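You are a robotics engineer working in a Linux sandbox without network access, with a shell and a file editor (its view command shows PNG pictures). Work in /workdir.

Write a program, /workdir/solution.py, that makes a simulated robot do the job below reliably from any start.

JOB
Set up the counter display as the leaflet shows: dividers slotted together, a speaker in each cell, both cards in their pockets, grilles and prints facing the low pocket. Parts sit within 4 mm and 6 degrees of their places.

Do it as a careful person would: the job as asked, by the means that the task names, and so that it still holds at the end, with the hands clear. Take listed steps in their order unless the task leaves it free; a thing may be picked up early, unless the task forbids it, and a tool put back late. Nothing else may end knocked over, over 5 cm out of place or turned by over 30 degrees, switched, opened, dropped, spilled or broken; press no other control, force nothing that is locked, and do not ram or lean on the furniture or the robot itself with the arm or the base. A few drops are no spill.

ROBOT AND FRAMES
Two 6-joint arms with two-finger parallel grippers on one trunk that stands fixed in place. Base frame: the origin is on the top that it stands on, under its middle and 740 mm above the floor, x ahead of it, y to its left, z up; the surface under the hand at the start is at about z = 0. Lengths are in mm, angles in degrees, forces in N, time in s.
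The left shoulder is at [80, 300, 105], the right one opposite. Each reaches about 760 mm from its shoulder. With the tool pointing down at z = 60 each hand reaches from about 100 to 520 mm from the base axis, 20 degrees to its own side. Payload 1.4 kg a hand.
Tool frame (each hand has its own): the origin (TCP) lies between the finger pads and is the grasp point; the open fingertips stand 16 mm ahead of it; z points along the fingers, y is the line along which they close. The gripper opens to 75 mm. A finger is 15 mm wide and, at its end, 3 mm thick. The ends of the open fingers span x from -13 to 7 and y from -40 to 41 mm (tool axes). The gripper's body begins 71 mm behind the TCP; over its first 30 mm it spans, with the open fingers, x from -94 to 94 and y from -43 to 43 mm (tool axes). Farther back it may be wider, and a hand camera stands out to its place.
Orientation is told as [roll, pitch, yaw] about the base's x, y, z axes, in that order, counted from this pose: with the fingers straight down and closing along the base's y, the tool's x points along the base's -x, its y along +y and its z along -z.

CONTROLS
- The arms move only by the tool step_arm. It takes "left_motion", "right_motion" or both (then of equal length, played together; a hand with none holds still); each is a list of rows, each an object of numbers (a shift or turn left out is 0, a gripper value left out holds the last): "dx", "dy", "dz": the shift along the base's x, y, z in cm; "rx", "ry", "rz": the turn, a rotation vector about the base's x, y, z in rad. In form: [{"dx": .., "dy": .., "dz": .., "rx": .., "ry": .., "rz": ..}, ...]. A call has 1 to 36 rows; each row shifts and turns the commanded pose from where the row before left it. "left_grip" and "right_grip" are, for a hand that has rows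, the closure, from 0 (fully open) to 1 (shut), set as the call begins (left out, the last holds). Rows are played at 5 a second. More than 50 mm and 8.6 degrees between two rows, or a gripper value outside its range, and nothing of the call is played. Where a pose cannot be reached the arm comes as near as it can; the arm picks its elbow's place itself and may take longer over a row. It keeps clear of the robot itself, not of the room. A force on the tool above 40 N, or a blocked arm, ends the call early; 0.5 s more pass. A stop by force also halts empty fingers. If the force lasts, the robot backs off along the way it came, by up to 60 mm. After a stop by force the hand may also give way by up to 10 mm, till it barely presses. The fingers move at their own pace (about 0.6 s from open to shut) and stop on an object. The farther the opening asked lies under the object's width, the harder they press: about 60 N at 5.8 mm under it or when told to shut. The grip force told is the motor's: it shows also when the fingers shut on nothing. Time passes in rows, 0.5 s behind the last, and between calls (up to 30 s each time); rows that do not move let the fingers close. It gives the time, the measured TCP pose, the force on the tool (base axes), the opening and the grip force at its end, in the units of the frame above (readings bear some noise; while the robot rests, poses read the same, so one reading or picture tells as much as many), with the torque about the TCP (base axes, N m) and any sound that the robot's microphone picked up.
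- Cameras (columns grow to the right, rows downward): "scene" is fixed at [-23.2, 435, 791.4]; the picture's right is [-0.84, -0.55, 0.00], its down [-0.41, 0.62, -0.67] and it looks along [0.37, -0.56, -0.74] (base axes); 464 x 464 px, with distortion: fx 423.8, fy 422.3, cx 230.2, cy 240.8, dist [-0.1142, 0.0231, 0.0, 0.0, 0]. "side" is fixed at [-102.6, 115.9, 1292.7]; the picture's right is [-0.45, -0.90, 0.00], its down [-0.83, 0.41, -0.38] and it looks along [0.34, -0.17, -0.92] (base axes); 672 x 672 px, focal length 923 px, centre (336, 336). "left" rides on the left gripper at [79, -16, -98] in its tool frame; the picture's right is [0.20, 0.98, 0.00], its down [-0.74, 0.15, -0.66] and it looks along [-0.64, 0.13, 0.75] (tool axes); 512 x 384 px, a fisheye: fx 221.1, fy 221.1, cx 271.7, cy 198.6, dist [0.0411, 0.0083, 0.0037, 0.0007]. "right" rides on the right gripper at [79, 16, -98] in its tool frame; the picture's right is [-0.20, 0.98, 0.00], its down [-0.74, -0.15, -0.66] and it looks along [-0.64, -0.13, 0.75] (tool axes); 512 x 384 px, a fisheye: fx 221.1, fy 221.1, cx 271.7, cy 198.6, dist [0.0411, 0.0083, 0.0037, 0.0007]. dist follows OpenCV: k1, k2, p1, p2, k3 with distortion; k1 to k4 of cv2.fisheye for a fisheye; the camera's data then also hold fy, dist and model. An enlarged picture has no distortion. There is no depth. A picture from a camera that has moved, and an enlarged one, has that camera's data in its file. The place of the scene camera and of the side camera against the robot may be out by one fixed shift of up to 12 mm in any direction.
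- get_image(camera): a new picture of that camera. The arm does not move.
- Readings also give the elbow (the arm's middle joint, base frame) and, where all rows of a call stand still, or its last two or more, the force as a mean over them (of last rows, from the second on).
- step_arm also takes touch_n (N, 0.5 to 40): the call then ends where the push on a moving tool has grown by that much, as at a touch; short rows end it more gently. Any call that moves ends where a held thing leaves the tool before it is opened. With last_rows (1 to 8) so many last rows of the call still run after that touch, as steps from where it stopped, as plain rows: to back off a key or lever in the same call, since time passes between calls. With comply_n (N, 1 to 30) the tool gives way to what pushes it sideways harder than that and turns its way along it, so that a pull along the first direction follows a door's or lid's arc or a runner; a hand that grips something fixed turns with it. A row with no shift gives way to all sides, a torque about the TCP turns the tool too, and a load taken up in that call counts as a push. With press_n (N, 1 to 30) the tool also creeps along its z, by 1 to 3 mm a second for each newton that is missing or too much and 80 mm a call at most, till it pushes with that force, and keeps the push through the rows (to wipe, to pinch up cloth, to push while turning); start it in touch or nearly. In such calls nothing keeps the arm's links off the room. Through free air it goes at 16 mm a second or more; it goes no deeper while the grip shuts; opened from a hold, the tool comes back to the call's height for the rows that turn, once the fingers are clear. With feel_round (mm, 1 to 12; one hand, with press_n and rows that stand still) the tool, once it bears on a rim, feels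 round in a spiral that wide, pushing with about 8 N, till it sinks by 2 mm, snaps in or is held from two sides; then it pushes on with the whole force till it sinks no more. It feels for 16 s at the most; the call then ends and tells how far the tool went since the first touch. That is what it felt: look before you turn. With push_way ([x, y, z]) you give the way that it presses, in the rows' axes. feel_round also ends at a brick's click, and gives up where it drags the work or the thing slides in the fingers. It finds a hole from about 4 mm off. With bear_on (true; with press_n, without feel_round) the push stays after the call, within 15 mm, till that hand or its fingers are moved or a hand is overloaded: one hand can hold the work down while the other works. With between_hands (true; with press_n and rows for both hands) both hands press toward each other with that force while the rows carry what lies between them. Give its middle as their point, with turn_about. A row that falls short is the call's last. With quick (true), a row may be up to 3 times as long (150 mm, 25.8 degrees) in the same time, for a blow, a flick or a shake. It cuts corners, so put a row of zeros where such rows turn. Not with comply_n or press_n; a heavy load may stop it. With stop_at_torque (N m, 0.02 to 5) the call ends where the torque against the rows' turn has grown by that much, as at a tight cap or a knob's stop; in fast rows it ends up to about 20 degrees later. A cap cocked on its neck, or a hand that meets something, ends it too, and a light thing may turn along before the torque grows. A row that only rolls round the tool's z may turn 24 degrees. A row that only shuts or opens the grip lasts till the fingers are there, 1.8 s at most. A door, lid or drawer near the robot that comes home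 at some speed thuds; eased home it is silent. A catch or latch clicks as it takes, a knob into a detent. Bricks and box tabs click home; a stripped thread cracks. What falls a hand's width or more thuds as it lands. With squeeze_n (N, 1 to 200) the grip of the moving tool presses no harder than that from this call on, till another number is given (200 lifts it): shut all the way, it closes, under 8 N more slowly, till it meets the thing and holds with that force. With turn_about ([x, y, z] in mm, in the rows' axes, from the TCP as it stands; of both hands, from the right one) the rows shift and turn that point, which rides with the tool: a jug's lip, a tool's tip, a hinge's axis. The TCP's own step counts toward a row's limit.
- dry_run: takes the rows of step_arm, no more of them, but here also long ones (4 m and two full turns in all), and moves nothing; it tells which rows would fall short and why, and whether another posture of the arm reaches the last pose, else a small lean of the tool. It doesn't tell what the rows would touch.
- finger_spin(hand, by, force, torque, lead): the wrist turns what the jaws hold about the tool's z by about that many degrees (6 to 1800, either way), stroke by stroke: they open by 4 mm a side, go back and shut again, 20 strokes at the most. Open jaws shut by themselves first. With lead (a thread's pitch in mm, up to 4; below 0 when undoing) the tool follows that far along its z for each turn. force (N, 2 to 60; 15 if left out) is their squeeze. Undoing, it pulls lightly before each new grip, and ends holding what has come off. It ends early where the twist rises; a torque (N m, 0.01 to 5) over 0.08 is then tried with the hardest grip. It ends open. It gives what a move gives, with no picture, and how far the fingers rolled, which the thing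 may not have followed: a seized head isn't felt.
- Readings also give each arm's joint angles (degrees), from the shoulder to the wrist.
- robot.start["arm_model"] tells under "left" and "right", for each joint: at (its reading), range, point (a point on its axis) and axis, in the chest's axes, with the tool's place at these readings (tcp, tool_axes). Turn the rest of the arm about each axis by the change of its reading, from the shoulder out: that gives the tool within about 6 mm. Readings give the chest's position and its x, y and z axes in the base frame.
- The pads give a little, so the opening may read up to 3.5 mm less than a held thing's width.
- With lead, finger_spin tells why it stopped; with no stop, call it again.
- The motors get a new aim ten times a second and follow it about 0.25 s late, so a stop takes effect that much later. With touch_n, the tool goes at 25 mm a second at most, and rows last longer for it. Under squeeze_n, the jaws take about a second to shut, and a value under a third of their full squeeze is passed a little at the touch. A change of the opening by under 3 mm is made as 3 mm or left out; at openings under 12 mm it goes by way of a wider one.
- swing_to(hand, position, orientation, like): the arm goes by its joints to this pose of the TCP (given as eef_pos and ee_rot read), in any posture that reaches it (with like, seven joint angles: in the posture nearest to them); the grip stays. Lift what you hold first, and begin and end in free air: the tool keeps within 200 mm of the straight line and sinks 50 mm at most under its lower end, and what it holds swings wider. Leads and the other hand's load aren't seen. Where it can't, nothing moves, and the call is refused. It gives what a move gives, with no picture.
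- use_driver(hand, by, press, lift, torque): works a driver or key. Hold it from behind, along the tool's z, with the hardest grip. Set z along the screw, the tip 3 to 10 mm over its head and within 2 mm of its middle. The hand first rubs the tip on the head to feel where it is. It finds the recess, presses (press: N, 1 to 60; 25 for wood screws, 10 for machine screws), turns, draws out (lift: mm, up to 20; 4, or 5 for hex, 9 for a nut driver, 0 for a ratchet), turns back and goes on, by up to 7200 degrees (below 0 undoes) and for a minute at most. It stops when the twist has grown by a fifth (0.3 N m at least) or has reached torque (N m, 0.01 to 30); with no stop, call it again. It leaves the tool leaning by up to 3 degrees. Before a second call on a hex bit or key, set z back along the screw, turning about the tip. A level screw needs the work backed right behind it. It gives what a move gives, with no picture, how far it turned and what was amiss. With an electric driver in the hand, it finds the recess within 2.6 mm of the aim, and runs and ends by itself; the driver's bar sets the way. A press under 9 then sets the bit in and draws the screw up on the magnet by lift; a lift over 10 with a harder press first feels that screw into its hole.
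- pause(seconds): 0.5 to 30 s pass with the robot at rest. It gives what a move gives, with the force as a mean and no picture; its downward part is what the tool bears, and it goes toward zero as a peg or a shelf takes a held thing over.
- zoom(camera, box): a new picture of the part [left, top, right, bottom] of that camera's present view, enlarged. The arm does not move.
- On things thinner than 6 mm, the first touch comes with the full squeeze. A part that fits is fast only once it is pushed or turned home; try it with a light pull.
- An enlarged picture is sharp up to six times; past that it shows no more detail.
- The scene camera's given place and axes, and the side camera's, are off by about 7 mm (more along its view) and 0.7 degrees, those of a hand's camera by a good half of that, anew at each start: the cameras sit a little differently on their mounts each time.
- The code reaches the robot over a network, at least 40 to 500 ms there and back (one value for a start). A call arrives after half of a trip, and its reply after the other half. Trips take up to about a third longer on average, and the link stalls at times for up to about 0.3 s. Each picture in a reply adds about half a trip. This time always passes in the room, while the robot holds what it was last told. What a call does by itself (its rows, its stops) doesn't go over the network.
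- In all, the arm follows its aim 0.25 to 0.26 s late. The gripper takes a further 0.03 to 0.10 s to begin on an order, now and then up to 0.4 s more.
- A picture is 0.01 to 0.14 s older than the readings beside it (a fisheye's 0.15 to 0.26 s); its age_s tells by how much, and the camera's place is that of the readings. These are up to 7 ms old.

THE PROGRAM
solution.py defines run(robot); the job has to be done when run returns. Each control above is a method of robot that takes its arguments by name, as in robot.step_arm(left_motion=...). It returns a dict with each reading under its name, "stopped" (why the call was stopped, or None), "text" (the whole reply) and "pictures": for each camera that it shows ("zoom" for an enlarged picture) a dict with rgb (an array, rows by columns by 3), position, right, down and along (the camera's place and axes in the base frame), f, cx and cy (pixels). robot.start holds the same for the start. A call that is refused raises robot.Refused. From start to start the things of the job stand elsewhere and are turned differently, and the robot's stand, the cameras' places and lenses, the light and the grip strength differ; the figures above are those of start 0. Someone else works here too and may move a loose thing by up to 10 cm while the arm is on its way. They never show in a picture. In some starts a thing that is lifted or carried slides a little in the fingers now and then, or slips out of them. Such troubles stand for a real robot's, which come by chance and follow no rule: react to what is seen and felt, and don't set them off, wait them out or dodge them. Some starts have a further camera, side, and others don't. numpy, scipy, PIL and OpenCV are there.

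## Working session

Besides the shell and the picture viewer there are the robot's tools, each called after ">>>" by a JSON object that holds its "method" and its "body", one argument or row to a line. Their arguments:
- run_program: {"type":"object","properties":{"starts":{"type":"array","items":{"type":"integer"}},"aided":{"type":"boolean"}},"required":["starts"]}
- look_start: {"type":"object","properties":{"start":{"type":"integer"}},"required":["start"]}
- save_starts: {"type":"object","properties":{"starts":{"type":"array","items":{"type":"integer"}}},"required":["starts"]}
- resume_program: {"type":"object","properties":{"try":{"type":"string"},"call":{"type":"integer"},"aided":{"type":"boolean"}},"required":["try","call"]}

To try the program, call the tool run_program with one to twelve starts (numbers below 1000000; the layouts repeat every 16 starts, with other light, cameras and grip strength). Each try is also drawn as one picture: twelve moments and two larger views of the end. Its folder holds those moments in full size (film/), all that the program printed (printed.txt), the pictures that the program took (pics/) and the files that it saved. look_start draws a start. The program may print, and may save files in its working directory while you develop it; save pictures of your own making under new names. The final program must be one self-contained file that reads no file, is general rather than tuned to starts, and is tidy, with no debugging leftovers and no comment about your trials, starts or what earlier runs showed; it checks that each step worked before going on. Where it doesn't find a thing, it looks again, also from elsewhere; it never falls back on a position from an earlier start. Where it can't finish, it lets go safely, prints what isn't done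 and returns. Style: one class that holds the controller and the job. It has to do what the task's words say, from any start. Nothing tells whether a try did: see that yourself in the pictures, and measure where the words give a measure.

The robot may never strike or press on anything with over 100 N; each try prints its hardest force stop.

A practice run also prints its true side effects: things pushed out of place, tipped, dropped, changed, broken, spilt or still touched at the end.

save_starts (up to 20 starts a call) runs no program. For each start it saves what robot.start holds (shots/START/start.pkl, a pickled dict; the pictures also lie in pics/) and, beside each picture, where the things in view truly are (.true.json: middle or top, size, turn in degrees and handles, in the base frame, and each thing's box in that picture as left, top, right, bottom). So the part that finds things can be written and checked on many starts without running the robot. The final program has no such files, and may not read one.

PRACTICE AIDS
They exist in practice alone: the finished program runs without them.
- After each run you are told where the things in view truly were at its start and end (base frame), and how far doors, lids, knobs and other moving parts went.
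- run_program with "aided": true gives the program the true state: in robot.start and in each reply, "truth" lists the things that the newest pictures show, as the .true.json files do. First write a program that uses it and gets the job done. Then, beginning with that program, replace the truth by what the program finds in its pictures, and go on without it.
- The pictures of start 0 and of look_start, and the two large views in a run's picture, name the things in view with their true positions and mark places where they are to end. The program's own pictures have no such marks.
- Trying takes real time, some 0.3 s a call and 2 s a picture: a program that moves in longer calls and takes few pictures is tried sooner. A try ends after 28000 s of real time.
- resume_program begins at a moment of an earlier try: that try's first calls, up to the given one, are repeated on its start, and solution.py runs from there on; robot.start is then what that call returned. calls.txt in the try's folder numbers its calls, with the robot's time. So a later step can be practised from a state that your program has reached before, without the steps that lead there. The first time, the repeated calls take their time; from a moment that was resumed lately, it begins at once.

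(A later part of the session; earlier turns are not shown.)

```bash
cd /workdir && cat src/h_job.py
```

```text
    # ------------------------------------------------------------ looking

    def look(self, camera, names):
        """Checks things in a new picture, and gives for those that are there the share of their edges found.

        A thing of the table's that is not where it should be is searched for in the whole picture.
        """
        view, there = self.picture(camera), {}
        for name in names:
            if name in there:
                continue
            parent = self.nodes[name].parent
            if name == 'tray' and self.known(name):
                self.loosen(name, (.3, .3, 0, 0, 0, .15))
            if parent in SIDE and name in self.things:
                self.loosen(name, (.2, .03, .2, .05, .2, .05))
            there[name] = self.track(view, name) if self.known(name) else 0
            if there[name] == 0 and parent is None:
                there[name] = self.hunt(view, name)
            if not there[name] and parent is None and self.known(name):
                there.update({part: self.track(view, part) for part in self.contents(name)})
                there[name] = max((there[part] or 0 for part in self.contents(name)), default=0)
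        there = {name: share for name, share in there.items() if share}
        for name in there:
            self.nodes[name].missed = False
        return there

    def near(self, point, distance):
        """The known things around a point, the holders before what they hold."""
        return [name for name in self.things if self.known(name)
                and distance_to(self.model(name), apply(inv(self.pose(name)), point)) < distance]

    def seen(self, hand, names):
        """Looks with this hand's camera, and with the other's too while it watches."""
        names = sorted(set(names), key=self.things.index)
        watched = self.look(OTHER[hand], names) if self.arms[OTHER[hand]].watching else {}
        return watched | {name: max(share, watched.get(name, 0)) for name, share in self.look(hand, names).items()}

    def confirm(self, hand, wanted, around=()):
        """Looks at the things that a step depends on; they have to be there, and about where they were."""
        before = [self.pose(name) for name in wanted]
        there, other = self.seen(hand, [*wanted, *around]), self.arms[OTHER[hand]]
        if set(wanted) - set(there) and not other.load and not other.watching:
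            self.watch(OTHER[hand], wanted)
            there = self.seen(hand, [*wanted, *around])
        for name, T in zip(wanted, before):
            if name not in there:
                self.nodes[name].missed = True
                raise RuntimeError(f'the {name} is not seen where it should be')
            if self.nodes[name].parent not in SIDE and (norm(self.pose(name)[:3, 3] - T[:3, 3]) > 15 or angle_between(self.pose(name), T) > 10):
                raise RuntimeError(f'the {name} has moved')

    def watch(self, hand, names):
        """Takes an empty hand to where its camera shows the most of these things, if there is such a place."""
        tools = looking(hand, *self.rng.uniform((-40, 130, 130, 0, -105), (110, 420, 320, 90, 105), (12000, 5)).T)
        cameras, q = tools @ self.pose(hand + ' camera', hand), ik(hand, tools)
        target = apply(inv(cameras), apply(self.pose(names[0]), self.nodes[names[0]].kind.balls[:, :3].mean(0)))
        distance = norm(target, axis=1)
        i = np.flatnonzero((target @ WATCH_SIGHT > .975 * distance) & (distance > 160) & (tools[:, 0, 3] < 400) & (self.margin(hand, q) > 4))
        i = i[np.minimum(*room(hand, q[i], 75, self.bodies([], []), floor=55)) > 25]
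        i = i[np.minimum(*room(hand, q[i], 75, arm_bodies(OTHER[hand], self.joints(OTHER[hand])))) > 50]
        i = i[np.argsort(distance[i] * self.rng.uniform(1, 1.6, len(i)))[:24]]
        merits = [np.prod([self.insight(hand, cameras[k], name) for name in names]) for k in i]
        if max(merits, default=0) > 0:
            with contextlib.suppress(RuntimeError):
                self.travel(hand, tools[i[np.argmax(merits)]], 75)
                self.arms[hand].watching = True

    def lost(self):
        return [name for name in self.things if not self.known(name) or self.nodes[name].missed and not self.nodes[name].parent]

    def viewpoints(self):
        for reach, height, spin in ((250, 235, 0), (300, 190, 30), (200, 200, -30)):
            for bearings in (((55, 20, -15), (60, 25, -10)), ((85,), (85,))):
                for hand, row in zip(SIDE, bearings):
                    yield from ((hand, looking(hand, bearing, reach, height, 25, spin)) for bearing in row)
            yield from ((camera, None) for camera in self.fixed)

    def survey(self, at_least=0):
        """Looks from one place after another until all things are found."""
        for count, (camera, T) in enumerate(self.viewpoints()):
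            if count >= at_least and not self.lost():
                break
            for name in self.lost() * (count > 8):
                self.nodes[name].fallen = True
            if camera in SIDE:
                try:
                    self.park(OTHER[camera])
                    self.travel(camera, T, 75)
                except RuntimeError:
                    continue
            fingers = [camera + ' fingers'] if camera in SIDE and at_least else []
            self.look(camera, fingers + sorted(self.things, key=lambda name: not self.known(name)))

    # ------------------------------------------------------------ handling

    def take(self, hand, name, k):
        """Closes the fingers on a part with its grasp number k."""
        arm, kind = self.arms[hand], self.nodes[name].kind
        G, width = kind.grasps[k], kind.widths[k]
        self.travel(hand, standoff(self.pose(name) @ G), min(width + 17, 75))
        self.confirm(hand, [name], self.near(self.pose(name)[:3, 3], 80))
        T = self.pose(name) @ G
        self.glide(hand, between(standoff(T), T, 5)[0], between(standoff(T), T, 5)[2], speed=100)
        self.confirm(hand, [name])
        if norm(self.glide(hand, self.pose(name) @ G, speed=70)[:3]) > 6:
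            raise RuntimeError(f'the {hand} hand met something on its way to the {name}')
        self.grip(hand, 0)
        if not width - 4.5 < arm.opening < width + 2:
            self.grip(hand, min(width + 17, 75))
            raise RuntimeError(f'the {hand} hand did not get the {name}')
        arm.load, arm.grasp = name, k
        self.put(name, hand, inv(G), GRIPPED)

    def let_go(self, hand, gape):
        """Opens the fingers and draws them back."""
        arm = self.arms[hand]
        self.grip(hand, self.nodes[arm.load].kind.widths[arm.grasp] + gape)
        arm.load = None
        self.glide(hand, standoff(self.pose(hand)), speed=80)

    def pick(self, move):
        lift = self.lift(move.name)
        self.park(OTHER[move.hand])
        self.take(move.hand, move.name, move.grasp)
        self.glide(move.hand, lift @ self.pose(move.hand), speed=80)
        self.confirm(move.hand, [move.name])

    def set_down(self, move):
        hand, name, T = move.hand, move.name, move.stop.pose
        self.travel(hand, shift(z=75) @ T @ self.pose(hand, name))
        self.seen(hand, [name, *self.near(T[:3, 3], 120)])
        self.glide(hand, shift(z=8) @ T @ self.pose(hand, name), speed=100)
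        self.glide(hand, shift(z=-4) @ T @ self.pose(hand, name), speed=30, free=False)
        self.put(name, None, T, (3, 3, .3, .1, .1, 2))
        self.let_go(hand, 20)

    def pass_over(self, move):
        giver, taker, name = move.hand, move.stop.taker, move.name
        self.park(taker)
        self.travel(giver, move.stop.pose @ self.pose(giver, name))
        self.confirm(giver, [name])
        self.take(taker, name, move.stop.grasp)
        self.let_go(giver, 17)
        self.park(giver)
        self.confirm(taker, [name])

    def slide(self, name, base):
        """Moves a strip to another pose in the rack or tray that it stands in. Tells whether there is room for that."""
        kind, holder = self.nodes[name].kind, self.nodes[name].parent
        T, goal = self.pose(name), self.pose(holder) @ base
        costs = {hand: kind.costs / 10 + self.nodes[name].snags[hand]
                 + sum(self.grasp_costs(hand, name, A, kind.grasps, kind.widths + 17, goal @ inv(A), False) for A in (T, goal))
                 for hand in SIDE}
        hand = min(SIDE, key=lambda side: costs[side].min())
        if np.isinf(costs[hand].min()):
            return False
        self.park(OTHER[hand])
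        self.take(hand, name, costs[hand].argmin())
        self.glide(hand, shift(z=1.5 if holder == 'rack' else -1) @ self.pose(holder) @ base @ self.pose(hand, name), speed=50, free=False)
        self.put(name, holder, base, (3, .3, .2, .3, .1, .2) if holder == 'rack' else SETTLED)
        self.let_go(hand, 17)
        self.confirm(hand, [name], [holder])
        return True

    def feet(self, move):
        """How far the part's lower corners are from where they are to be let go."""
        corners = self.nodes[move.name].kind.feet
        return apply(inv(self.at_place(move.place)) @ self.pose(move.name) @ inv(move.flip), corners) - corners

    def tool_for(self, move, height, aside=0, along=0):
        """The tool pose that holds the part at a height over its place, and aside of it along the tray's y and x."""
        return self.at_place(move.place, height, aside, along) @ move.flip @ self.pose(move.hand, move.name)

    def wiggle(self, move, height, offset):
        """Circles with a light push, so that an edge that bears on a rim slips in."""
        turns = np.linspace(0, 1, 33)
        spiral = complex(*offset) + np.r_[(1.5 + 3.5 * turns) * np.exp(8j * np.pi * turns), 0]
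        self.glide(move.hand, *self.tool_for(move, height, spiral.imag, spiral.real), speed=40, free=False)

    def enter(self, move, offset):
        """One try at the rim: lines the part up over it and comes down. Tells whether the part got past the rim."""
        hand, place, (x, y) = move.hand, move.place, offset
        hover = place.depth + (7 if place.guide and place.depth > 10 else 4)
        for _ in range(3):
            self.glide(hand, self.tool_for(move, hover, y, x), speed=40)
            self.confirm(hand, [move.name, 'tray'])
            self.report(self.feet(move))
            if np.abs(self.feet(move)[:, :2] - offset).max() < (1.3 if move.name in SPEAKERS else .8):
                break
        self.glide(hand, self.tool_for(move, place.depth + 1, y + place.guide, x),
                   self.tool_for(move, place.depth - 6, y + 1.3 * place.guide, x), speed=20, free=False)
        self.report(self.feet(move))
        if self.feet(move)[:, 2].max() > place.depth - 3:
            self.wiggle(move, place.depth - 5, offset)
            self.report(self.feet(move))
        self.confirm(hand, [move.name, 'tray'])
        self.report(self.feet(move))
        return self.feet(move)[:, 2].max() < place.depth - 2

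    def seat(self, move):
        """Pushes the part home, and tells whether it got there."""
        for stuck in (False, True):
            if stuck:
                self.wiggle(move, self.feet(move)[:, 2].mean() - 7, (0, 0))
            self.glide(move.hand, self.tool_for(move, -3), speed=30, free=False)
            self.confirm(move.hand, [move.name, 'tray'])
            self.report(self.feet(move))
            if self.feet(move)[:, 2].max() < 3.5:
                return True
        return False

    def insert(self, move):
        """The hand's own camera sees a flat part edge on, so the other hand watches it go in."""
        hand, name, place = move.hand, move.name, move.place
        self.park(OTHER[hand])
        self.travel(hand, self.tool_for(move, place.entry, place.aside))
        self.confirm(hand, [name, 'tray'], self.contents('tray'))
        self.glide(hand, self.tool_for(move, place.entry - 4, place.aside), self.tool_for(move, place.depth + 10, np.clip(place.aside, -3, 3)), speed=70)
        for attempt, scatter in enumerate((0, 0, .7, 1, 1.5, 2)):
            if (attempt or name not in SPEAKERS) and not self.arms[OTHER[hand]].watching:
                self.watch(OTHER[hand], [name, 'tray'])
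                self.confirm(hand, [name, 'tray'], self.contents('tray'))
            if self.enter(move, self.rng.normal(0, scatter, 2)) and self.seat(move):
                break
        else:
            raise RuntimeError(f'the {name} does not go in')
        self.put(name, 'tray', place.pose @ move.flip, SETTLED)
        place.part = name
        self.let_go(hand, place.gape)
        self.check(place, hand)
        self.report(untwist(inv(place.pose @ move.flip) @ self.pose(name, 'tray')))

    def sits(self, place):
        base, T, model = self.nodes[place.part].base, self.pose(place.part, 'tray'), self.model(place.part)
        return norm(apply(T - base, (model.lo + model.hi) / 2)) < 4 and angle_between(T, base) < 6

    def check(self, place, hand):
        """Looks whether a part sits in its place, in doubt also from other sides. If not, the place is open again."""
        name, shares = place.part, []
        for side in (None, hand, OTHER[hand]):
            if side:
                self.watch(side, [name, 'tray'])
            shares.append(self.seen(side or hand, ['tray', *self.contents('tray')]).get(name, 0))
            if shares[-1] > .8 and self.sits(place):
                return
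        if not any(shares) or not self.sits(place):
            place.part = None
            if not any(shares):
                self.lose(name)
            raise RuntimeError(f'the {name} does not sit in its place')

    def put_away(self, hand):
        """Sets the hand's load down on a free spot of the table."""
        name = self.arms[hand].load
        stops, grasp = self.table_stops(name), self.pose(hand, name)
        costs = self.grasp_costs(hand, name, stops, grasp, np.full(len(stops), self.arms[hand].opening + 20), shift(z=75), False)
        if not np.isfinite(costs).any():
            raise RuntimeError(f'there is no spot to set the {name} down')
        self.set_down(Rec(hand=hand, name=name, stop=Rec(pose=stops[costs.argmin()])))

    def report(self, a):
        pass

    # ------------------------------------------------------------ the job

    def loose_parts(self):
        placed = [place.part for step in self.steps for place in step]
        return [name for name in self.things[2:] if self.known(name) and name not in placed]

    def straighten(self):
        """A short divider turns easily in its slot till speakers stand on both sides, and then narrows a cell."""
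        for place in self.steps[1]:
            if place.part and not all(cell.part for cell in self.steps[2]):
                base = self.nodes[place.part].base
                if angle_between(base, self.pose(place.part, 'tray')) > 2.5 and self.slide(place.part, base):
                    return True
        return False

    def advance(self, places):
        """Makes the next move towards filling these places."""
        names = [arm.load for arm in self.arms.values() if arm.load]
        if not names and self.straighten():
            return
        if not names:
            places = list(filter(self.awkward, places)) or places
        names = names or [name for name in self.loose_parts() if any(name.startswith(place.kind) for place in places)]
        moves = [move for move in (self.plan(name, places, 0) for name in names) if move and move.cost < 10]
        header = self.nodes['header card']
        if not moves and names == ['long divider'] and self.nodes[names[0]].parent == header.parent == 'rack' and abs(header.base[0, 3]) < 50:
            if self.slide('header card', header.base @ shift(-115 * np.sign(self.pose('rack')[0, 0]))):
                return
        moves = moves or [move for move in (self.plan(name, places, 2) for name in names) if move]
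        if not moves:
            raise RuntimeError(f'there is no way to bring in the {places[0].kind}')
        move = min(moves, key=lambda m: m.cost)
        arm = self.arms[move.hand]
        try:
            if not arm.load:
                self.pick(move)
            elif not move.stop:
                self.insert(move)
            elif move.name in SPEAKERS:
                self.set_down(move)
            else:
                self.pass_over(move)
        except RuntimeError:
            self.snag(move.name, move.hand, *((arm.grasp, 4) if arm.load else (min(move.grasp, len(self.nodes[move.name].kind.grasps) - 1), .4)))
            raise

    def look_again(self, name):
        """Looks from elsewhere for a part that was missed in the rack, the tray or a hand."""
        holder, there = self.nodes[name].parent, {}
        for hand in SIDE:
            if not self.arms[hand].load and name not in there:
                self.watch(hand, [name])
                there = self.look(hand, [holder, name][holder in SIDE:])
        if name in there:
            return
        if holder in SIDE:
            self.put_away(holder)
        if holder in SIDE or holder in there:
            self.lose(name)
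        else:
            self.nodes[holder].missed = True

    def recover(self):
        """Gets the hands clear, and finds again what has been dropped or moved."""
        for hand, arm in self.arms.items():
            if arm.load:
                self.grip(hand, 0)
                if arm.opening < self.nodes[arm.load].kind.widths[arm.grasp] / 3:
                    self.lose(arm.load)
                    arm.load = None
            self.rise(hand)
        for name in self.loose_parts():
            if self.nodes[name].missed and self.nodes[name].parent:
                self.look_again(name)
        self.survey()

    def prepare(self):
        for hand in SIDE:
            with contextlib.suppress(RuntimeError):
                self.glide(hand, shift(-20, 0, 90) @ self.pose(hand) @ turn('y', -20))
        self.survey(5)

    def inspect(self):
        """Looks the whole display over from both sides; the dividers are hidden by now."""
        for hand in SIDE:
            self.park(OTHER[hand])
            self.watch(hand, ['tray'])
            self.look(hand, ['tray', *self.contents('tray')])
        for place in itertools.chain(*self.steps[2:]):
            if not self.sits(place):
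                self.check(place, 'right')

    def build(self):
        """Goes through the leaflet's steps until the display stands, or too much has gone wrong."""
        troubles, troubled = 0, False
        for _ in range(MOST_MOVES):
            try:
                if troubled:
                    troubled = False
                    self.recover()
                places = next(filter(None, ([place for place in step if not place.part] for step in self.steps)), None)
                if not places:
                    return self.inspect()
                self.advance(places)
            except RuntimeError as trouble:
                print(f'Trouble: {trouble}.')
                troubles, troubled = troubles + 1, True
                if troubles > MOST_TROUBLES:
                    return

    def finish(self):
        """Gets the hands empty and clear, and tells what isn't done."""
        for hand, arm in self.arms.items():
            with contextlib.suppress(RuntimeError):
                self.rise(hand)
                if arm.load:
                    self.put_away(hand)
        for hand, arm in self.arms.items():
            with contextlib.suppress(RuntimeError):
                if arm.load:
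                    self.let_go(hand, 20)
                self.park(hand)
        missing = [place.kind for step in self.steps for place in step if not place.part]
        print('Not in place: ' + ', '.join(missing) + '.' if missing else 'The display is set up.')


def run(robot):
    job = DisplayJob(robot)
    try:
        job.prepare()
        job.build()
    except (robot.Refused, ValueError) as error:
        print(f'Stopped early: {error}')
    job.finish()
```

>>> {"method": "run_program", "body": {
  "starts": [3,5,6,7]
}}

```text
start 3: the program ran to its end; ended at 478 s after 339 calls; force stops 0; side effects: none; picture: runs/020_start3/film.png
truly, at the start (base frame, mm): blue display tray middle [228.0, 28.0, 21.0], turned 173.0 degrees; long divider middle [365.0, -156.0, 21.0], turned -180.0 degrees; short divider middle [436.0, -92.0, 21.0], turned -180.0 degrees; short divider middle [294.0, -92.0, 21.0], turned -180.0 degrees; small red speaker middle [433.0, 109.0, 34.0], turned -165.0 degrees; small red speaker middle [264.0, 205.0, 34.0], turned -105.0 degrees; small yellow speaker middle [300.0, 303.0, 34.0], turned 4.0 degrees; small yellow speaker middle [408.0, 280.0, 34.0], turned 5.0 degrees; small blue speaker middle [162.0, 220.0, 34.0], turned -126.0 degrees; small blue speaker middle [443.0, 427.0, 34.0], turned 82.0 degrees; header card middle [365.0, -188.0, 74.0], turned -180.0 degrees; price card middle [300.0, -124.0, 24.0], turned -180.0 degrees; circuit board middle [375.0, -295.0, 22.0], turned -93.0 degrees; white battery clip middle [305.0, -335.0, 7.0], turned -90.0 degrees; red wireless module middle [305.0, -268.0, 5.0], turned -90.0 degrees; battery pack middle [245.0, -300.0, 8.0], turned -86.0 degrees
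truly, at the end (base frame, mm): blue display tray middle [229.0, 18.0, 21.0], turned 171.0 degrees; long divider middle [229.0, 18.0, 19.0], turned 171.0 degrees; short divider middle [193.0, 23.0, 19.0], turned -98.0 degrees; short divider middle [265.0, 12.0, 19.0], turned -99.0 degrees; small red speaker middle [296.0, -23.0, 38.0], turned 171.0 degrees; small red speaker middle [304.0, 38.0, 38.0], turned 171.0 degrees; small yellow speaker middle [225.0, -12.0, 38.0], turned 170.0 degrees; small yellow speaker middle [235.0, 48.0, 38.0], turned 172.0 degrees; small blue speaker middle [162.0, 58.0, 38.0], turned 170.0 degrees; small blue speaker middle [152.0, -1.0, 38.0], turned 171.0 degrees; header card middle [219.0, -44.0, 72.0], turned 171.0 degrees; price card middle [239.0, 82.0, 22.0], turned 171.0 degrees; white battery clip middle [305.0, -335.0, 7.0], turned -90.0 degrees; battery pack middle [245.0, -300.0, 8.0], turned -86.0 degrees; long grey shell middle [290.0, -500.0, 28.0], turned -90.0 degrees; red wireless module middle [305.0, -268.0, 5.0], turned -90.0 degrees
The display is set up.

start 5: the program ran to its end; ended at 253 s after 172 calls; force stops 0; side effects: none; picture: runs/020_start5/film.png
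truly, at the start (base frame, mm): blue display tray middle [192.0, -127.0, 21.0], turned -78.0 degrees; long divider middle [365.0, -356.0, 21.0], turned -180.0 degrees; short divider middle [436.0, -292.0, 21.0], turned -180.0 degrees; short divider middle [294.0, -292.0, 21.0], turned -180.0 degrees; small red speaker middle [459.0, -170.0, 34.0], turned 138.0 degrees; small red speaker middle [351.0, -42.0, 34.0], turned 63.0 degrees; small yellow speaker middle [257.0, 212.0, 34.0], turned -79.0 degrees; small yellow speaker middle [367.0, 89.0, 34.0], turned -68.0 degrees; small blue speaker middle [451.0, -20.0, 34.0], turned -38.0 degrees; small blue speaker middle [406.0, 193.0, 34.0], turned 39.0 degrees; header card middle [365.0, -388.0, 74.0], turned -180.0 degrees; price card middle [300.0, -324.0, 24.0], turned -180.0 degrees; circuit board middle [375.0, -495.0, 22.0], turned -93.0 degrees; leaflet middle [629.0, -130.0, 133.0], turned -90.0 degrees; battery pack middle [245.0, -500.0, 8.0], turned -86.0 degrees; torn driver middle [180.0, 580.0, 13.0], turned -90.0 degrees
truly, at the end (base frame, mm): blue display tray middle [198.0, -130.0, 21.0], turned -79.0 degrees; long divider middle [197.0, -130.0, 19.0], turned -79.0 degrees; short divider middle [204.0, -166.0, 19.0], turned -170.0 degrees; short divider middle [191.0, -95.0, 19.0], turned -169.0 degrees; small red speaker middle [213.0, -54.0, 38.0], turned -79.0 degrees; small red speaker middle [351.0, -42.0, 34.0], turned 63.0 degrees; small yellow speaker middle [257.0, 212.0, 34.0], turned -79.0 degrees; small yellow speaker middle [227.0, -124.0, 38.0], turned -79.0 degrees; small blue speaker middle [448.0, -17.0, 34.0], turned -37.0 degrees; small blue speaker middle [406.0, 193.0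, 34.0], turned 39.0 degrees; header card middle [257.0, -388.0, 74.0], turned -180.0 degrees; price card middle [300.0, -324.0, 24.0], turned -180.0 degrees; leaflet middle [629.0, -130.0, 133.0], turned -90.0 degrees; red wireless module middle [305.0, -468.0, 5.0], turned -90.0 degrees; battery pack middle [245.0, -500.0, 8.0], turned -86.0 degrees; white battery clip middle [305.0, -535.0, 7.0], turned -90.0 degrees
Trouble: the left arm was stopped: stopped in row 6 (left hand): the held thing left the tool; the commanded pose is now the measured one.
      ~~~^^^^^^^^^^^
    _assert_stacked_square(a)
    ~~~~~~~~~~~~~~~~~~~~~~^^^
    raise LinAlgError('%d-dimensional array given. Array must be '
            'at least two-dimensional' % a.ndim)
numpy.linalg.LinAlgError: 0-dimensional array given. Array must be at least two-dimensional

start 6: the program ran to its end; ended at 514 s after 334 calls; force stops 0; side effects: none; picture: runs/020_start6/film.png
truly, at the start (base frame, mm): blue display tray middle [243.0, -107.0, 21.0], turned 176.0 degrees; long divider middle [365.0, -356.0, 21.0], turned -180.0 degrees; short divider middle [436.0, -292.0, 21.0], turned -180.0 degrees; short divider middle [294.0, -292.0, 21.0], turned -180.0 degrees; small red speaker middle [473.0, -156.0, 34.0], turned -2.0 degrees; small red speaker middle [322.0, 41.0, 34.0], turned 106.0 degrees; small yellow speaker middle [380.0, 162.0, 34.0], turned -162.0 degrees; small yellow speaker middle [464.0, 60.0, 34.0], turned -142.0 degrees; small blue speaker middle [466.0, -50.0, 34.0], turned -155.0 degrees; small blue speaker middle [156.0, 194.0, 34.0], turned 125.0 degrees; header card middle [365.0, -388.0, 74.0], turned -180.0 degrees; price card middle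 [300.0, -324.0, 24.0], turned -180.0 degrees; circuit board middle [375.0, -495.0, 22.0], turned -93.0 degrees; battery pack middle [245.0, -500.0, 8.0], turned -86.0 degrees; white battery clip middle [305.0, -535.0, 7.0], turned -90.0 degrees; leaflet middle [629.0, -130.0, 133.0], turned -90.0 degrees
truly, at the end (base frame, mm): blue display tray middle [245.0, -109.0, 21.0], turned 175.0 degrees; long divider middle [245.0, -109.0, 19.0], turned 175.0 degrees; short divider middle [209.0, -106.0, 19.0], turned -95.0 degrees; short divider middle [281.0, -113.0, 19.0], turned -96.0 degrees; small red speaker middle [320.0, -85.0, 38.0], turned 175.0 degrees; small red speaker middle [313.0, -146.0, 38.0], turned 174.0 degrees; small yellow speaker middle [250.0, -81.0, 38.0], turned 175.0 degrees; small yellow speaker middle [242.0, -139.0, 38.0], turned 174.0 degrees; small blue speaker middle [169.0, -133.0, 38.0], turned 175.0 degrees; small blue speaker middle [176.0, -72.0, 38.0], turned 174.0 degrees; header card middle [238.0, -173.0, 72.0], turned 175.0 degrees; price card middle [252.0, -47.0, 22.0], turned 175.0 degrees; red wireless module middle [305.0, -468.0, 5.0], turned -90.0 degrees; battery pack middle [245.0, -500.0, 8.0], turned -86.0 degrees; white battery clip middle [305.0, -535.0, 7.0], turned -90.0 degrees; circuit board middle [375.0, -495.0, 22.0], turned -93.0 degrees
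Trouble: the yellow speaker 1 has moved.
The display is set up.

start 7: the program ran to its end; ended at 668 s after 380 calls; force stops 0; side effects: none; picture: runs/020_start7/film.png
truly, at the start (base frame, mm): blue display tray middle [250.0, -104.0, 21.0], turned -28.0 degrees; long divider middle [365.0, -356.0, 21.0], turned -180.0 degrees; short divider middle [436.0, -292.0, 21.0], turned -180.0 degrees; short divider middle [294.0, -292.0, 21.0], turned -180.0 degrees; small red speaker middle [439.0, -206.0, 34.0], turned -66.0 degrees; small red speaker middle [384.0, 205.0, 34.0], turned -103.0 degrees; small yellow speaker middle [454.0, -4.0, 34.0], turned -73.0 degrees; small yellow speaker middle [394.0, 94.0, 34.0], turned -112.0 degrees; small blue speaker middle [476.0, -106.0, 34.0], turned -51.0 degrees; small blue speaker middle [514.0, 182.0, 34.0], turned -99.0 degrees; header card middle [365.0, -388.0, 74.0], turned -180.0 degrees; price card middle [300.0, -324.0, 24.0], turned -180.0 degrees; leaflet middle [629.0, -130.0, 133.0], turned -90.0 degrees; black baffle middle [405.0, -665.0, 9.0], turned -90.0 degrees; long grey shell middle [290.0, -700.0, 28.0], turned -90.0 degrees; leaflet middle [499.0, 720.0, 133.0], turned -90.0 degrees
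truly, at the end (base frame, mm): blue display tray middle [255.0, -96.0, 21.0], turned -30.0 degrees; long divider middle [256.0, -96.0, 19.0], turned 150.0 degrees; short divider middle [287.0, -113.0, 19.0], turned -120.0 degrees; short divider middle [224.0, -78.0, 19.0], turned -120.0 degrees; small red speaker middle [208.0, -34.0, 38.0], turned -29.0 degrees; small red speaker middle [178.0, -88.0, 38.0], turned -30.0 degrees; small yellow speaker middle [270.0, -69.0, 38.0], turned -29.0 degrees; small yellow speaker middle [241.0, -120.0, 38.0], turned -30.0 degrees; small blue speaker middle [332.0, -104.0, 38.0], turned -30.0 degrees; small blue speaker middle [302.0, -158.0, 38.0], turned -30.0 degrees; header card middle [287.0, -42.0, 72.0], turned -30.0 degrees; price card middle [223.0, -151.0, 22.0], turned -30.0 degrees; red wireless module middle [305.0, -468.0, 5.0], turned -90.0 degrees; battery pack middle [245.0, -500.0, 8.0], turned -86.0 degrees; white battery clip middle [305.0, -535.0, 7.0], turned -90.0 degrees; circuit board middle [375.0, -495.0, 22.0], turned -93.0 degrees
The display is set up.
```

```bash
cd /workdir && tail -30 runs/020_start5/printed.txt | cut -c1-200; tail -25 runs/020_start5/log.txt | cut -c1-220; tail -8 runs/020_start5/calls.txt | cut -c1-300
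```

```text
Trouble: the left arm was stopped: stopped in row 6 (left hand): the held thing left the tool; the commanded pose is now the measured one.
      ~~~^^^^^^^^^^^
    _assert_stacked_square(a)
    ~~~~~~~~~~~~~~~~~~~~~~^^^
    raise LinAlgError('%d-dimensional array given. Array must be '
            'at least two-dimensional' % a.ndim)
numpy.linalg.LinAlgError: 0-dimensional array given. Array must be at least two-dimensional

                                                                               ~~~~~~~~~~~~~~~^^^^
  File "solution.py", line 1524, in recover
    self.lose(arm.load)
    ~~~~~~~~~^^^^^^^^^^
  File "solution.py", line 731, in lose
    self.put(name, None, None, ANYWHERE)
    ~~~~~~~~^^^^^^^^^^^^^^^^^^^^^^^^^^^^
  File "solution.py", line 728, in put
    self.loosen(name, sigmas)
    ~~~~~~~~~~~^^^^^^^^^^^^^^
  File "solution.py", line 742, in loosen
    self.P[block, block] += self.doubt(name, sigmas)
                            ~~~~~~~~~~^^^^^^^^^^^^^^
  File "solution.py", line 737, in doubt
    A = adjoint(inv(node.base) @ shift(*((0, 0, TIP - 5) if node.parent in SIDE else node.base[:3, 3])))
                ~~~^^^^^^^^^^^
    _assert_stacked_square(a)
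    ~~~~~~~~~~~~~~~~~~~~~~^^^
    raise LinAlgError('%d-dimensional array given. Array must be '
            'at least two-dimensional' % a.ndim)
numpy.linalg.LinAlgError: 0-dimensional array given. Array must be at least two-dimensional

end: calls 172 clock 253.1 real 358 zero [ 2.51 -0.06 -0.34 -4.2   1.04 -2.29] [-2.34  0.35  0.41  1.2  -0.14  1.24]
165 244.9 s step_arm
166 245.1 s zoom
167 246.8 s step_arm
168 247.0 s zoom
169 248.5 s step_arm
170 250.0 s step_arm
171 251.8 s step_arm
172 253.1 s step_arm
```

View /workdir/runs/020_start5/film.png

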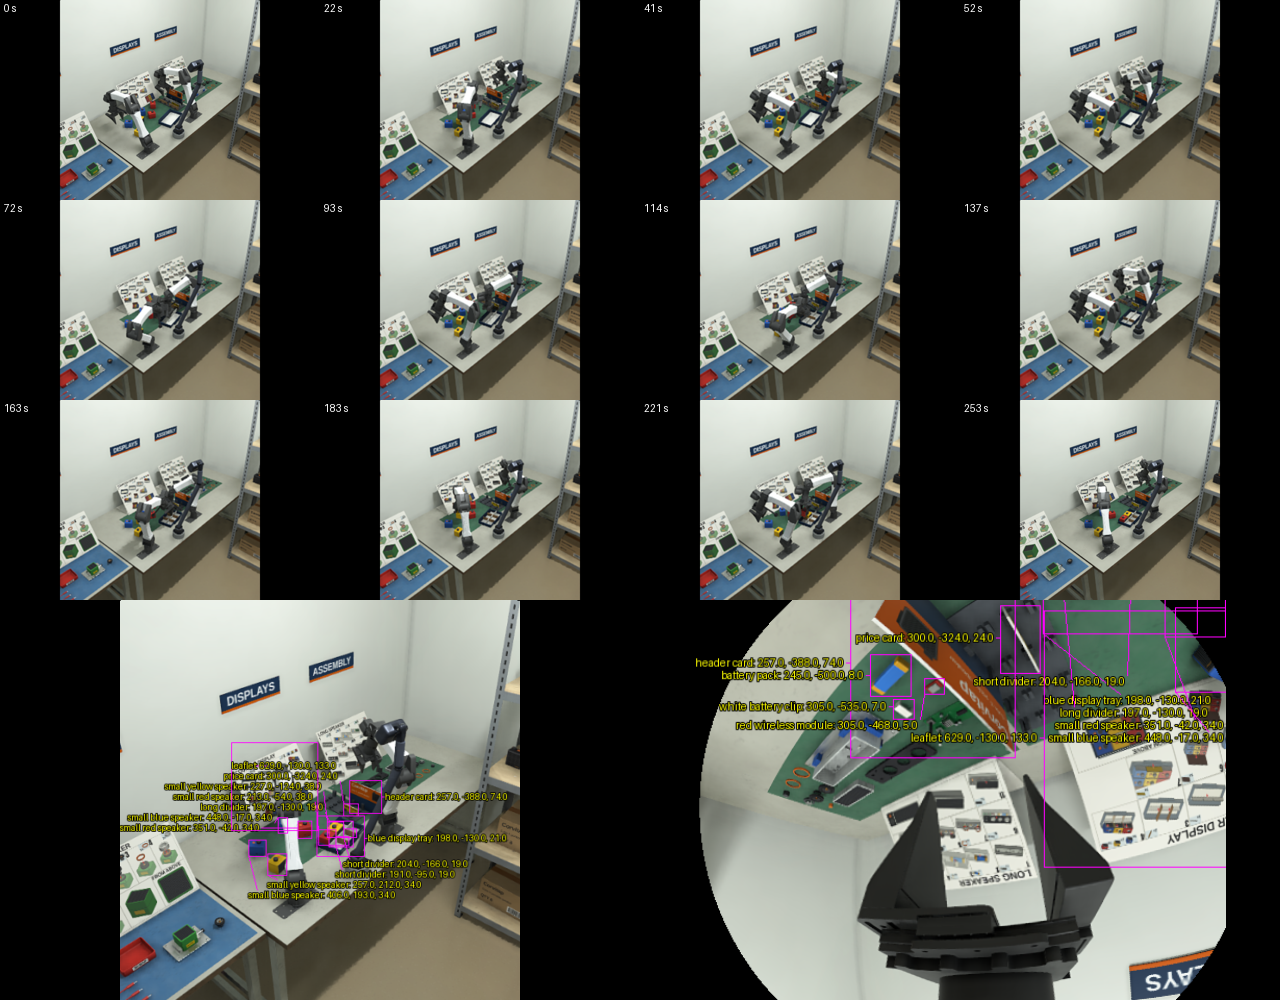

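```bash
cd /workdir && cat src/e_filter.py src/f_motion.py
```

```text
# ---------------------------------------------------------------- the controller and the job

# Standard deviations: per joint, or of x, y, z and the turns about them.
JOINT_ZERO = (2, 2, 2, 2, 2, 2)
JOINT_PLAY = np.array([.22, .25, .25, .3, .3, .3])
ANYWHERE = (40, 40, .3, .1, .1, 20)
NUDGED = (5, 5, 0, 0, 0, 3)
SETTLED = (1, 1, 2, 1, 1, 1.5)
GRIPPED = (2.5, .3, 2.5, 1.2, 3, .7)

PLAY_SPAN = np.array([7, 25, 25, 25, 25, 25])
FRICTION = np.array([.2, .55, .45, .3, .3, .3])
BACKLASH = np.array([.16, 0, 0, 0, 0, 0])
MOST_MOVES, MOST_TROUBLES = 90, 15
HAND_ZOOM = [110, 0, 410, 300]
WATCH_ZOOM, WATCH_SIGHT = [160, 45, 380, 265], (0, -.2, .98)


class DisplayJob:
    """The controller and the job. A step that goes wrong raises RuntimeError, and is then planned anew."""

    def __init__(self, robot):
        self.robot, self.steps, self.rng = robot, steps(), np.random.default_rng(0)
        self.x, self.P, self.nodes, self.arms, self.view = np.zeros(0), np.zeros((0, 0)), {}, {}, None
        pictures = robot.start['pictures']
        for hand in SIDE:
            T = read_pose(robot.start, hand)
            self.arms[hand] = Rec(read=ik(hand, T), command=T, slack=np.zeros(6), opening=robot.start[hand + '_grip_width'],
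                                  zero=self.grow(JOINT_ZERO), play=self.grow(JOINT_PLAY), load=None, grasp=None, watching=False)
            self.add(hand + ' camera', hand, inv(T) @ camera_pose(pictures[hand]), (2.5, 2.5, 4, .4, .4, .4))
            self.add(hand + ' fingers', hand, EYE, (.2, .1, .2, .1, .1, .1))
        self.fixed = {camera: [0, 0, *p['rgb'].shape[1::-1]] for camera, p in pictures.items() if camera not in SIDE}
        for camera in self.fixed:
            self.add(camera + ' camera', None, camera_pose(pictures[camera]), (7, 7, 12, .7, .7, .7))
        self.things = ['tray', 'rack', *IN_RACK, *SPEAKERS]
        for name in self.things:
            self.add(name, *(('rack', IN_RACK[name], (2, .3, .2, .3, .1, .2)) if name in IN_RACK else (None, None, ANYWHERE)))

    # ------------------------------------------------------------ what is where

    def grow(self, sigmas):
        """Adds six unknowns to the filter."""
        block = slice(len(self.x), len(self.x) + 6)
        self.x, self.P = np.pad(self.x, (0, 6)), np.pad(self.P, (0, 6))
        self.P[block, block] = np.diag(sigmas) ** 2
        return block

    def add(self, name, parent, base, sigmas):
        """A node stands at base, times a twist in the filter, in its parent's frame. Without a base it is lost."""
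        kind = KINDS.get(name.rstrip(' 12'))
        self.nodes[name] = Rec(parent=parent, base=base, block=self.grow(sigmas), kind=kind, missed=False, fallen=False,
                               snags=kind and {hand: np.zeros(len(kind.grasps)) for hand in SIDE})

    def put(self, name, parent, base, sigmas):
        node = self.nodes[name]
        node.parent, node.base = parent, base
        self.x[node.block] = self.P[node.block] = self.P[:, node.block] = 0
        self.loosen(name, sigmas)

    def lose(self, name):
        self.put(name, None, None, ANYWHERE)
        self.nodes[name].fallen = True

    def doubt(self, name, sigmas):
        """The covariance of a node's twist for moves along its parent's axes. A held thing turns about the fingertips."""
        node = self.nodes[name]
        A = adjoint(inv(node.base) @ shift(*((0, 0, TIP - 5) if node.parent in SIDE else node.base[:3, 3])))
        return A @ np.diag(sigmas) ** 2 @ A.T

    def loosen(self, name, sigmas):
        block = self.nodes[name].block
        self.P[block, block] += self.doubt(name, sigmas)

    def joints(self, hand):
        arm = self.arms[hand]
        return arm.read + arm.slack + self.x[arm.zero] + self.x[arm.play]

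    def locate(self, name):
        """The world pose of a node or a hand, and how its twist in the world depends on the filter's unknowns."""
        if name is None or name in SIDE:
            J = np.zeros((6, len(self.x)))
            if name is None:
                return EYE, J
            frames, s = links(name, self.joints(name)), SIDE[name]
            axes = [adjoint(F)[:, k] * sign for F, k, sign in zip(frames, (5, 4, 4, 4, 3, 5), (s, 1, 1, 1, -s, -s))]
            J[:, self.arms[name].zero] = J[:, self.arms[name].play] = np.transpose(axes)
            return frames[-1], J
        node = self.nodes[name]
        T, J = self.locate(node.parent)
        T = T @ node.base @ twist(self.x[node.block])
        J[:, node.block] = adjoint(T)
        return T, J

    def pose(self, name, seen_from=None):
        return inv(self.locate(seen_from)[0]) @ self.locate(name)[0]

    def relative(self, camera, name):
        """A thing's pose in a camera's frame, how its twist depends on the unknowns, and that twist's covariance."""
        (C, by_camera), (T, by_thing) = self.locate(camera), self.locate(name)
        H = adjoint(inv(T)) @ (by_thing - by_camera)
        return inv(C) @ T, H, H @ self.P @ H.T

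    def known(self, name):
        node = self.nodes.get(name)
        return node is None or node.base is not None and self.known(node.parent)

    def contents(self, name):
        return [thing for thing in self.things if self.nodes[thing].parent == name]

    def model(self, name):
        node = self.nodes[name]
        return node.kind.model if node.kind else fingers_shape(round(max(self.arms[node.parent].opening, 0), 1))

    def bodies(self, skip=(), hands=SIDE):
        """The shapes and world poses of all known things and of the robot."""
        names = [*self.things, *(hand + ' fingers' for hand in hands)]
        bodies = [(self.model(name), self.pose(name)) for name in names if name not in skip and self.known(name)]
        return bodies + [body for hand in hands for body in arm_bodies(hand, self.joints(hand))] + [(TRUNK, EYE)]

    def note_joints(self, hand, read):
        """The part of a joint's error that is not constant is forgotten as the joint turns."""
        arm = self.arms[hand]
        keep = np.exp(-np.abs(read - arm.read) / PLAY_SPAN)
        self.x[arm.play] *= keep
        self.P[arm.play] *= keep[:, None]
        self.P[:, arm.play] *= keep
        self.P[arm.play, arm.play] += np.diag(JOINT_PLAY ** 2 * (1 - keep ** 2))
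        arm.slack, arm.read = np.clip(arm.slack - read + arm.read, -BACKLASH, BACKLASH), read

    def surprise(self, view, name, found):
        """The squared Mahalanobis distance of a fitted pose from the expected one."""
        T, _, spread = self.relative(view.camera, name)
        miss = found.offset - untwist(inv(found.pose) @ T)
        return miss @ np.linalg.solve(spread + found.spread, miss)

    def update(self, view, name, found):
        before = self.x.copy()
        for _ in range(3):
            T, H, spread = self.relative(view.camera, name)
            gain = self.P @ H.T @ inv(spread + found.spread)
            self.x = before + gain @ (found.offset - untwist(inv(found.pose) @ T) - H @ (before - self.x))
        P = self.P - gain @ H @ self.P
        self.P = (P + P.T) / 2

    # ------------------------------------------------------------ seeing

    def picture(self, camera):
        box = self.fixed.get(camera) or (WATCH_ZOOM if self.arms[camera].watching else HAND_ZOOM)
        picture = self.robot.zoom(camera=camera, box=box)['pictures']['zoom']
        if camera in SIDE:
            self.note_joints(camera, ik(camera, camera_pose(picture) @ inv(self.nodes[camera + ' camera'].base)))
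        view = Rec(camera=camera + ' camera', image=np.asarray(picture['rgb'], np.float32), f=picture['f'],
                   centre=np.array([picture['cx'], picture['cy']]) - .5, up=self.pose(camera + ' camera')[2, :3])
        self.view = view if camera in SIDE else self.view
        return view

    def others(self, view, skip):
        back = inv(self.pose(view.camera))
        return [(model, back @ T) for model, T in self.bodies(skip)]

    def insight(self, hand, camera, name):
        """How much the hand's camera would show of a thing from this pose, beyond what the last hand picture did."""
        view, back = Rec(**{**vars(self.view), 'up': camera[2, :3]}), inv(camera)
        T, others = back @ self.pose(name), [(model, back @ B) for model, B in self.bodies([name], [OTHER[hand]])]
        edge = outline(view, self.model(name), T, others)
        J = slopes(view, edge, T)[edge.strong]
        return np.linalg.slogdet(np.eye(6) + self.relative(view.camera, name)[2] @ J.T @ J)[1] * min(len(J) / 60, 1)

    def track(self, view, name):
        """Fits a thing near where it should be. Gives the share of its edges found, 0 if it isn't there, or None if out of sight."""
        parent = self.nodes[name].parent
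        leeway = GRIPPED if parent in SIDE else SETTLED if parent else NUDGED
        prior, _, spread = self.relative(view.camera, name)
        model, others = self.model(name), self.others(view, [name])
        found = fit(view, model, prior, spread + self.doubt(name, leeway) / 100, others)
        if found is None:
            return None
        if parent not in SIDE and np.trace(spread[:3, :3]) > 9 ** 2:
            return 0
        for width, enough in ((1, .97), (9, .8))[:2 if parent else 1]:
            if found.share < enough and name in self.things:
                wider = fit(view, model, prior, spread + self.doubt(name, leeway) * width, others)
                if wider and wider.share > found.share + .03 * width ** .5:
                    found = wider
        least = .68 if not parent and name not in SPEAKERS else .45 if parent in SIDE and name in SPEAKERS else .6
        if found.share < least or found.paint < .25:
            return 0
        for width in (1, 3):
            if name in self.things and self.surprise(view, name, found) > 30:
                self.loosen(name, np.multiply(leeway, width))
        if self.surprise(view, name, found) > 60:
            return 0
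        self.update(view, name, found)
        return found.share

    def hunt(self, view, name):
        """Searches a whole picture for a thing that rests on the table, with all that it holds."""
        node, group = self.nodes[name], [name, *self.contents(name)]
        members = [(self.model(thing), EYE if thing == name else self.nodes[thing].base) for thing in group]
        model = joined(members[1:] + members[:1] if name == 'rack' else members) if group[1:] else self.model(name)
        taken = [(self.model(t), self.pose(t)) for t in self.things if t not in group and self.known(t) and not self.nodes[t].parent]

        def allowed(poses):
            middle = apply(poses, node.kind.model.points.mean(0))
            free = [distance_to(other, apply(inv(T), middle)) > 15 for other, T in taken]
            return np.all([middle[:, 0] > 0, middle[:, 0] < 750, np.abs(middle[:, 1]) < 560, *free], 0)

        camera, others = self.pose(view.camera), self.others(view, group)
        by_camera, best = self.locate(view.camera)[1], None
        for score, T in search(view, camera, model, node.kind.rests[:None if node.fallen else 1], others, allowed)[:3]:
            H, A = adjoint(inv(T)) @ by_camera, adjoint(inv(T) @ shift(*T[:3, 3]))
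            spread, found = H @ self.P @ H.T + A @ np.diag(ANYWHERE) ** 2 @ A.T, None
            for _ in range(3 * (score > .25)):
                found = fit(view, model, inv(camera) @ T, spread, others, found and found.pose)
                if not found:
                    break
                merit = found.share + (found.paint + score) / 3
                if found.share > .78 and found.paint > .4 and found.count > 80 and (not best or merit > best[0]):
                    best = merit, T, found
                if not .35 < found.share < .87:
                    break
        if best:
            if node.parent or not self.known(name) or self.surprise(view, name, best[2]) > 30:
                self.put(name, None, best[1], ANYWHERE)
            self.update(view, name, best[2])
        return best[2].share if best else 0

    # ------------------------------------------------------------ moving

    def rows_to(self, arm, poses):
        """Rows that take the commanded pose through these poses, rounded as the robot rounds them."""
        rows = []
        for T in poses:
            move = T[:3, 3] - arm.command[:3, 3]
            spin = Rotation.from_matrix(T[:3, :3] @ arm.command[:3, :3].T).as_rotvec()
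            count = 1 + int(max(norm(move) / 47, norm(spin) / .145))
            row = np.r_[np.round(move / count / 10, 2), np.round(spin / count, 4)]
            rows += [dict(zip(('dx', 'dy', 'dz', 'rx', 'ry', 'rz'), row.tolist()))] * count
            self.nudge(arm, count * np.r_[row[:3] * 10, np.degrees(row[3:])])
        return rows

    @staticmethod
    def nudge(arm, step):
        """Shifts the commanded pose, and turns it about the TCP, along the base's axes."""
        position = arm.command[:3, 3]
        arm.command = shift(*position) @ twist(step) @ shift(*-position) @ arm.command

    def play(self, hand, rows, **options):
        for first in range(0, len(rows), 36):
            reply = self.robot.step_arm(**{hand + '_motion': rows[first:first + 36]}, **options)
            for side, arm in self.arms.items():
                self.note_joints(side, ik(side, read_pose(reply, side)))
                arm.opening = reply[side + '_grip_width']
            if reply['stopped'] or 'out of reach' in reply['text']:
                self.arms[hand].command = read_pose(reply, hand)
                raise RuntimeError(f'the {hand} arm was stopped: {reply["stopped"] or "out of reach"}')

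    def follow(self, hand, path, speed=175, free=True, **options):
        """Moves through true joint angles. Each joint is led by its friction, and a free move corrects what is left."""
        arm, here = self.arms[hand], self.joints(hand)
        arm.watching = False
        if not np.isfinite(path).all():
            raise RuntimeError(f'the {hand} arm cannot reach its aim')
        error, slack, aims = here - arm.read - arm.slack, arm.slack, []
        for q in path:
            A, B = fk(hand, here), fk(hand, q)
            length = max(norm(B[:3, 3] - A[:3, 3]), 5 * angle_between(A, B), 5 * np.abs(q - here).max())
            way = np.clip((q - here) / .15, -1, 1)
            slack = slack - way * BACKLASH - np.abs(way) * slack
            aims += list(np.linspace(here, q, 2 + int(length * 5 / speed))[1:] - error - slack + way * FRICTION)
            here = q
        self.play(hand, self.rows_to(arm, fk(hand, np.array(aims + aims[-1:]))), **options)
        if np.abs(way[0]) == 1:
            arm.slack = slack
        wanted, reached = fk(hand, here - error - slack), fk(hand, arm.read)
        miss = np.r_[reached[:3, 3] - wanted[:3, 3], untwist(reached @ inv(wanted))[3:]]
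        if free:
            self.nudge(arm, np.clip(.5 * miss, -3, 3))
        return miss

    def glide(self, hand, *poses, **options):
        """Moves the tool along straight lines."""
        path, here = [], self.pose(hand)
        for T in poses:
            path += list(ik(hand, between(here, T, 1 + int(norm(T[:3, 3] - here[:3, 3]) / 25))))
            here = T
        return self.follow(hand, np.array(path), **options)

    def grip(self, hand, opening):
        """Opens the fingers so far, or shuts them at 0."""
        self.play(hand, [{'dz': 0.}] * 3, **{hand + '_grip': float(np.clip(1 - opening / 75, 0, 1))})

    def route(self, hand, goal, opening):
        """Joint angles that lead to the goal, well clear of all things and of whatever else is low on the table."""
        arm, start, rng = self.arms[hand], self.joints(hand), self.rng
        bodies, load = self.bodies([arm.load], [OTHER[hand]]), None
        if arm.load:
            balls = self.nodes[arm.load].kind.balls
            load = np.c_[apply(self.pose(arm.load, hand), balls[:, :3]), balls[:, 3]]
        ends = np.array([start, goal])
        tips, least = fk(hand, ends)[:, :3, 3], np.minimum(*room(hand, ends, opening, bodies, load, 55)) - 2

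        def clear(q):
            need = np.minimum((least + .2 * cdist(fk(hand, q)[:, :3, 3], tips)).min(1), 25)
            return np.minimum(*room(hand, q, opening, bodies, load, 55)) >= need

        def steps_between(a, b):
            return np.linspace(a, b, 2 + int(np.abs(b - a) @ (9, 9, 7, 5, 4, 3) / 15))

        if clear(steps_between(start, goal)).all():
            return ends[1:]
        for scatter in (10, 25, 40):
            share = np.clip(rng.uniform(-.3, 1.3, (200, 1)), 0, 1)
            nodes = start + share * (goal - start) + rng.normal(0, scatter, (200, 6)) * rng.uniform(.2, 1, (200, 1))
            inside = (self.margin(hand, nodes) > 3) & (fk(hand, nodes)[:, 0, 3] < max(*tips[:, 0], 380))
            nodes = np.vstack([ends, nodes[inside & clear(nodes)]])
            lengths, checked = cdist(nodes * (3, 3, 2, 1.5, 1, 1), nodes * (3, 3, 2, 1.5, 1, 1)) + 20, set()
            for _ in range(300):
                total, onward = dijkstra(lengths, False, 1, True)
                if np.isinf(total[0]):
                    break
                path = [0]
                while path[-1] != 1:
                    path.append(onward[path[-1]])
                for a, b in zip(path, path[1:]):
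                    if (a, b) not in checked and not clear(steps_between(nodes[a], nodes[b])).all():
                        lengths[a, b] = lengths[b, a] = np.inf
                        break
                    checked.add((a, b))
                else:
                    return nodes[path[1:]]
        raise RuntimeError(f'the {hand} arm finds no free way')

    def rise(self, hand):
        """Takes a hand, and what it holds, out from among other things, as far as it can reach."""
        arm, T = self.arms[hand], self.pose(hand)
        if arm.load:
            lowest = apply(self.pose(arm.load), self.nodes[arm.load].kind.balls[:, :3])[:, 2].min()
            goal = shift(z=max((78 if arm.load in SPEAKERS else 58) - lowest, 0)) @ T
        else:
            bodies = self.bodies(hands=[])
            goal = standoff(T) if T[2, 3] < 90 or room(hand, self.joints(hand)[None], arm.opening, bodies)[0] < 14 else T
        way = between(T, goal, 8)
        way = way[np.logical_and.accumulate(self.margin(hand, ik(hand, way)) > -1)]
        if len(way) and norm(way[-1, :3, 3] - T[:3, 3]) > 8:
            self.glide(hand, way[-1], speed=80)

    def travel(self, hand, T, opening=None):
        """Takes the tool to a pose by a free way. Empty fingers take the opening on the way."""
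        arm, goal = self.arms[hand], ik(hand, T)
        if self.margin(hand, goal) < 0:
            raise RuntimeError(f'the {hand} arm cannot reach its aim')
        options = {} if opening is None or arm.load else {hand + '_grip': 1 - opening / 75}
        self.follow(hand, self.route(hand, goal, max(arm.opening, opening or 0)), **options)

    def park(self, hand):
        T = looking(hand, -20, 220, 240, 25)
        if norm(self.pose(hand)[:3, 3] - T[:3, 3]) > 40:
            self.travel(hand, T)
```

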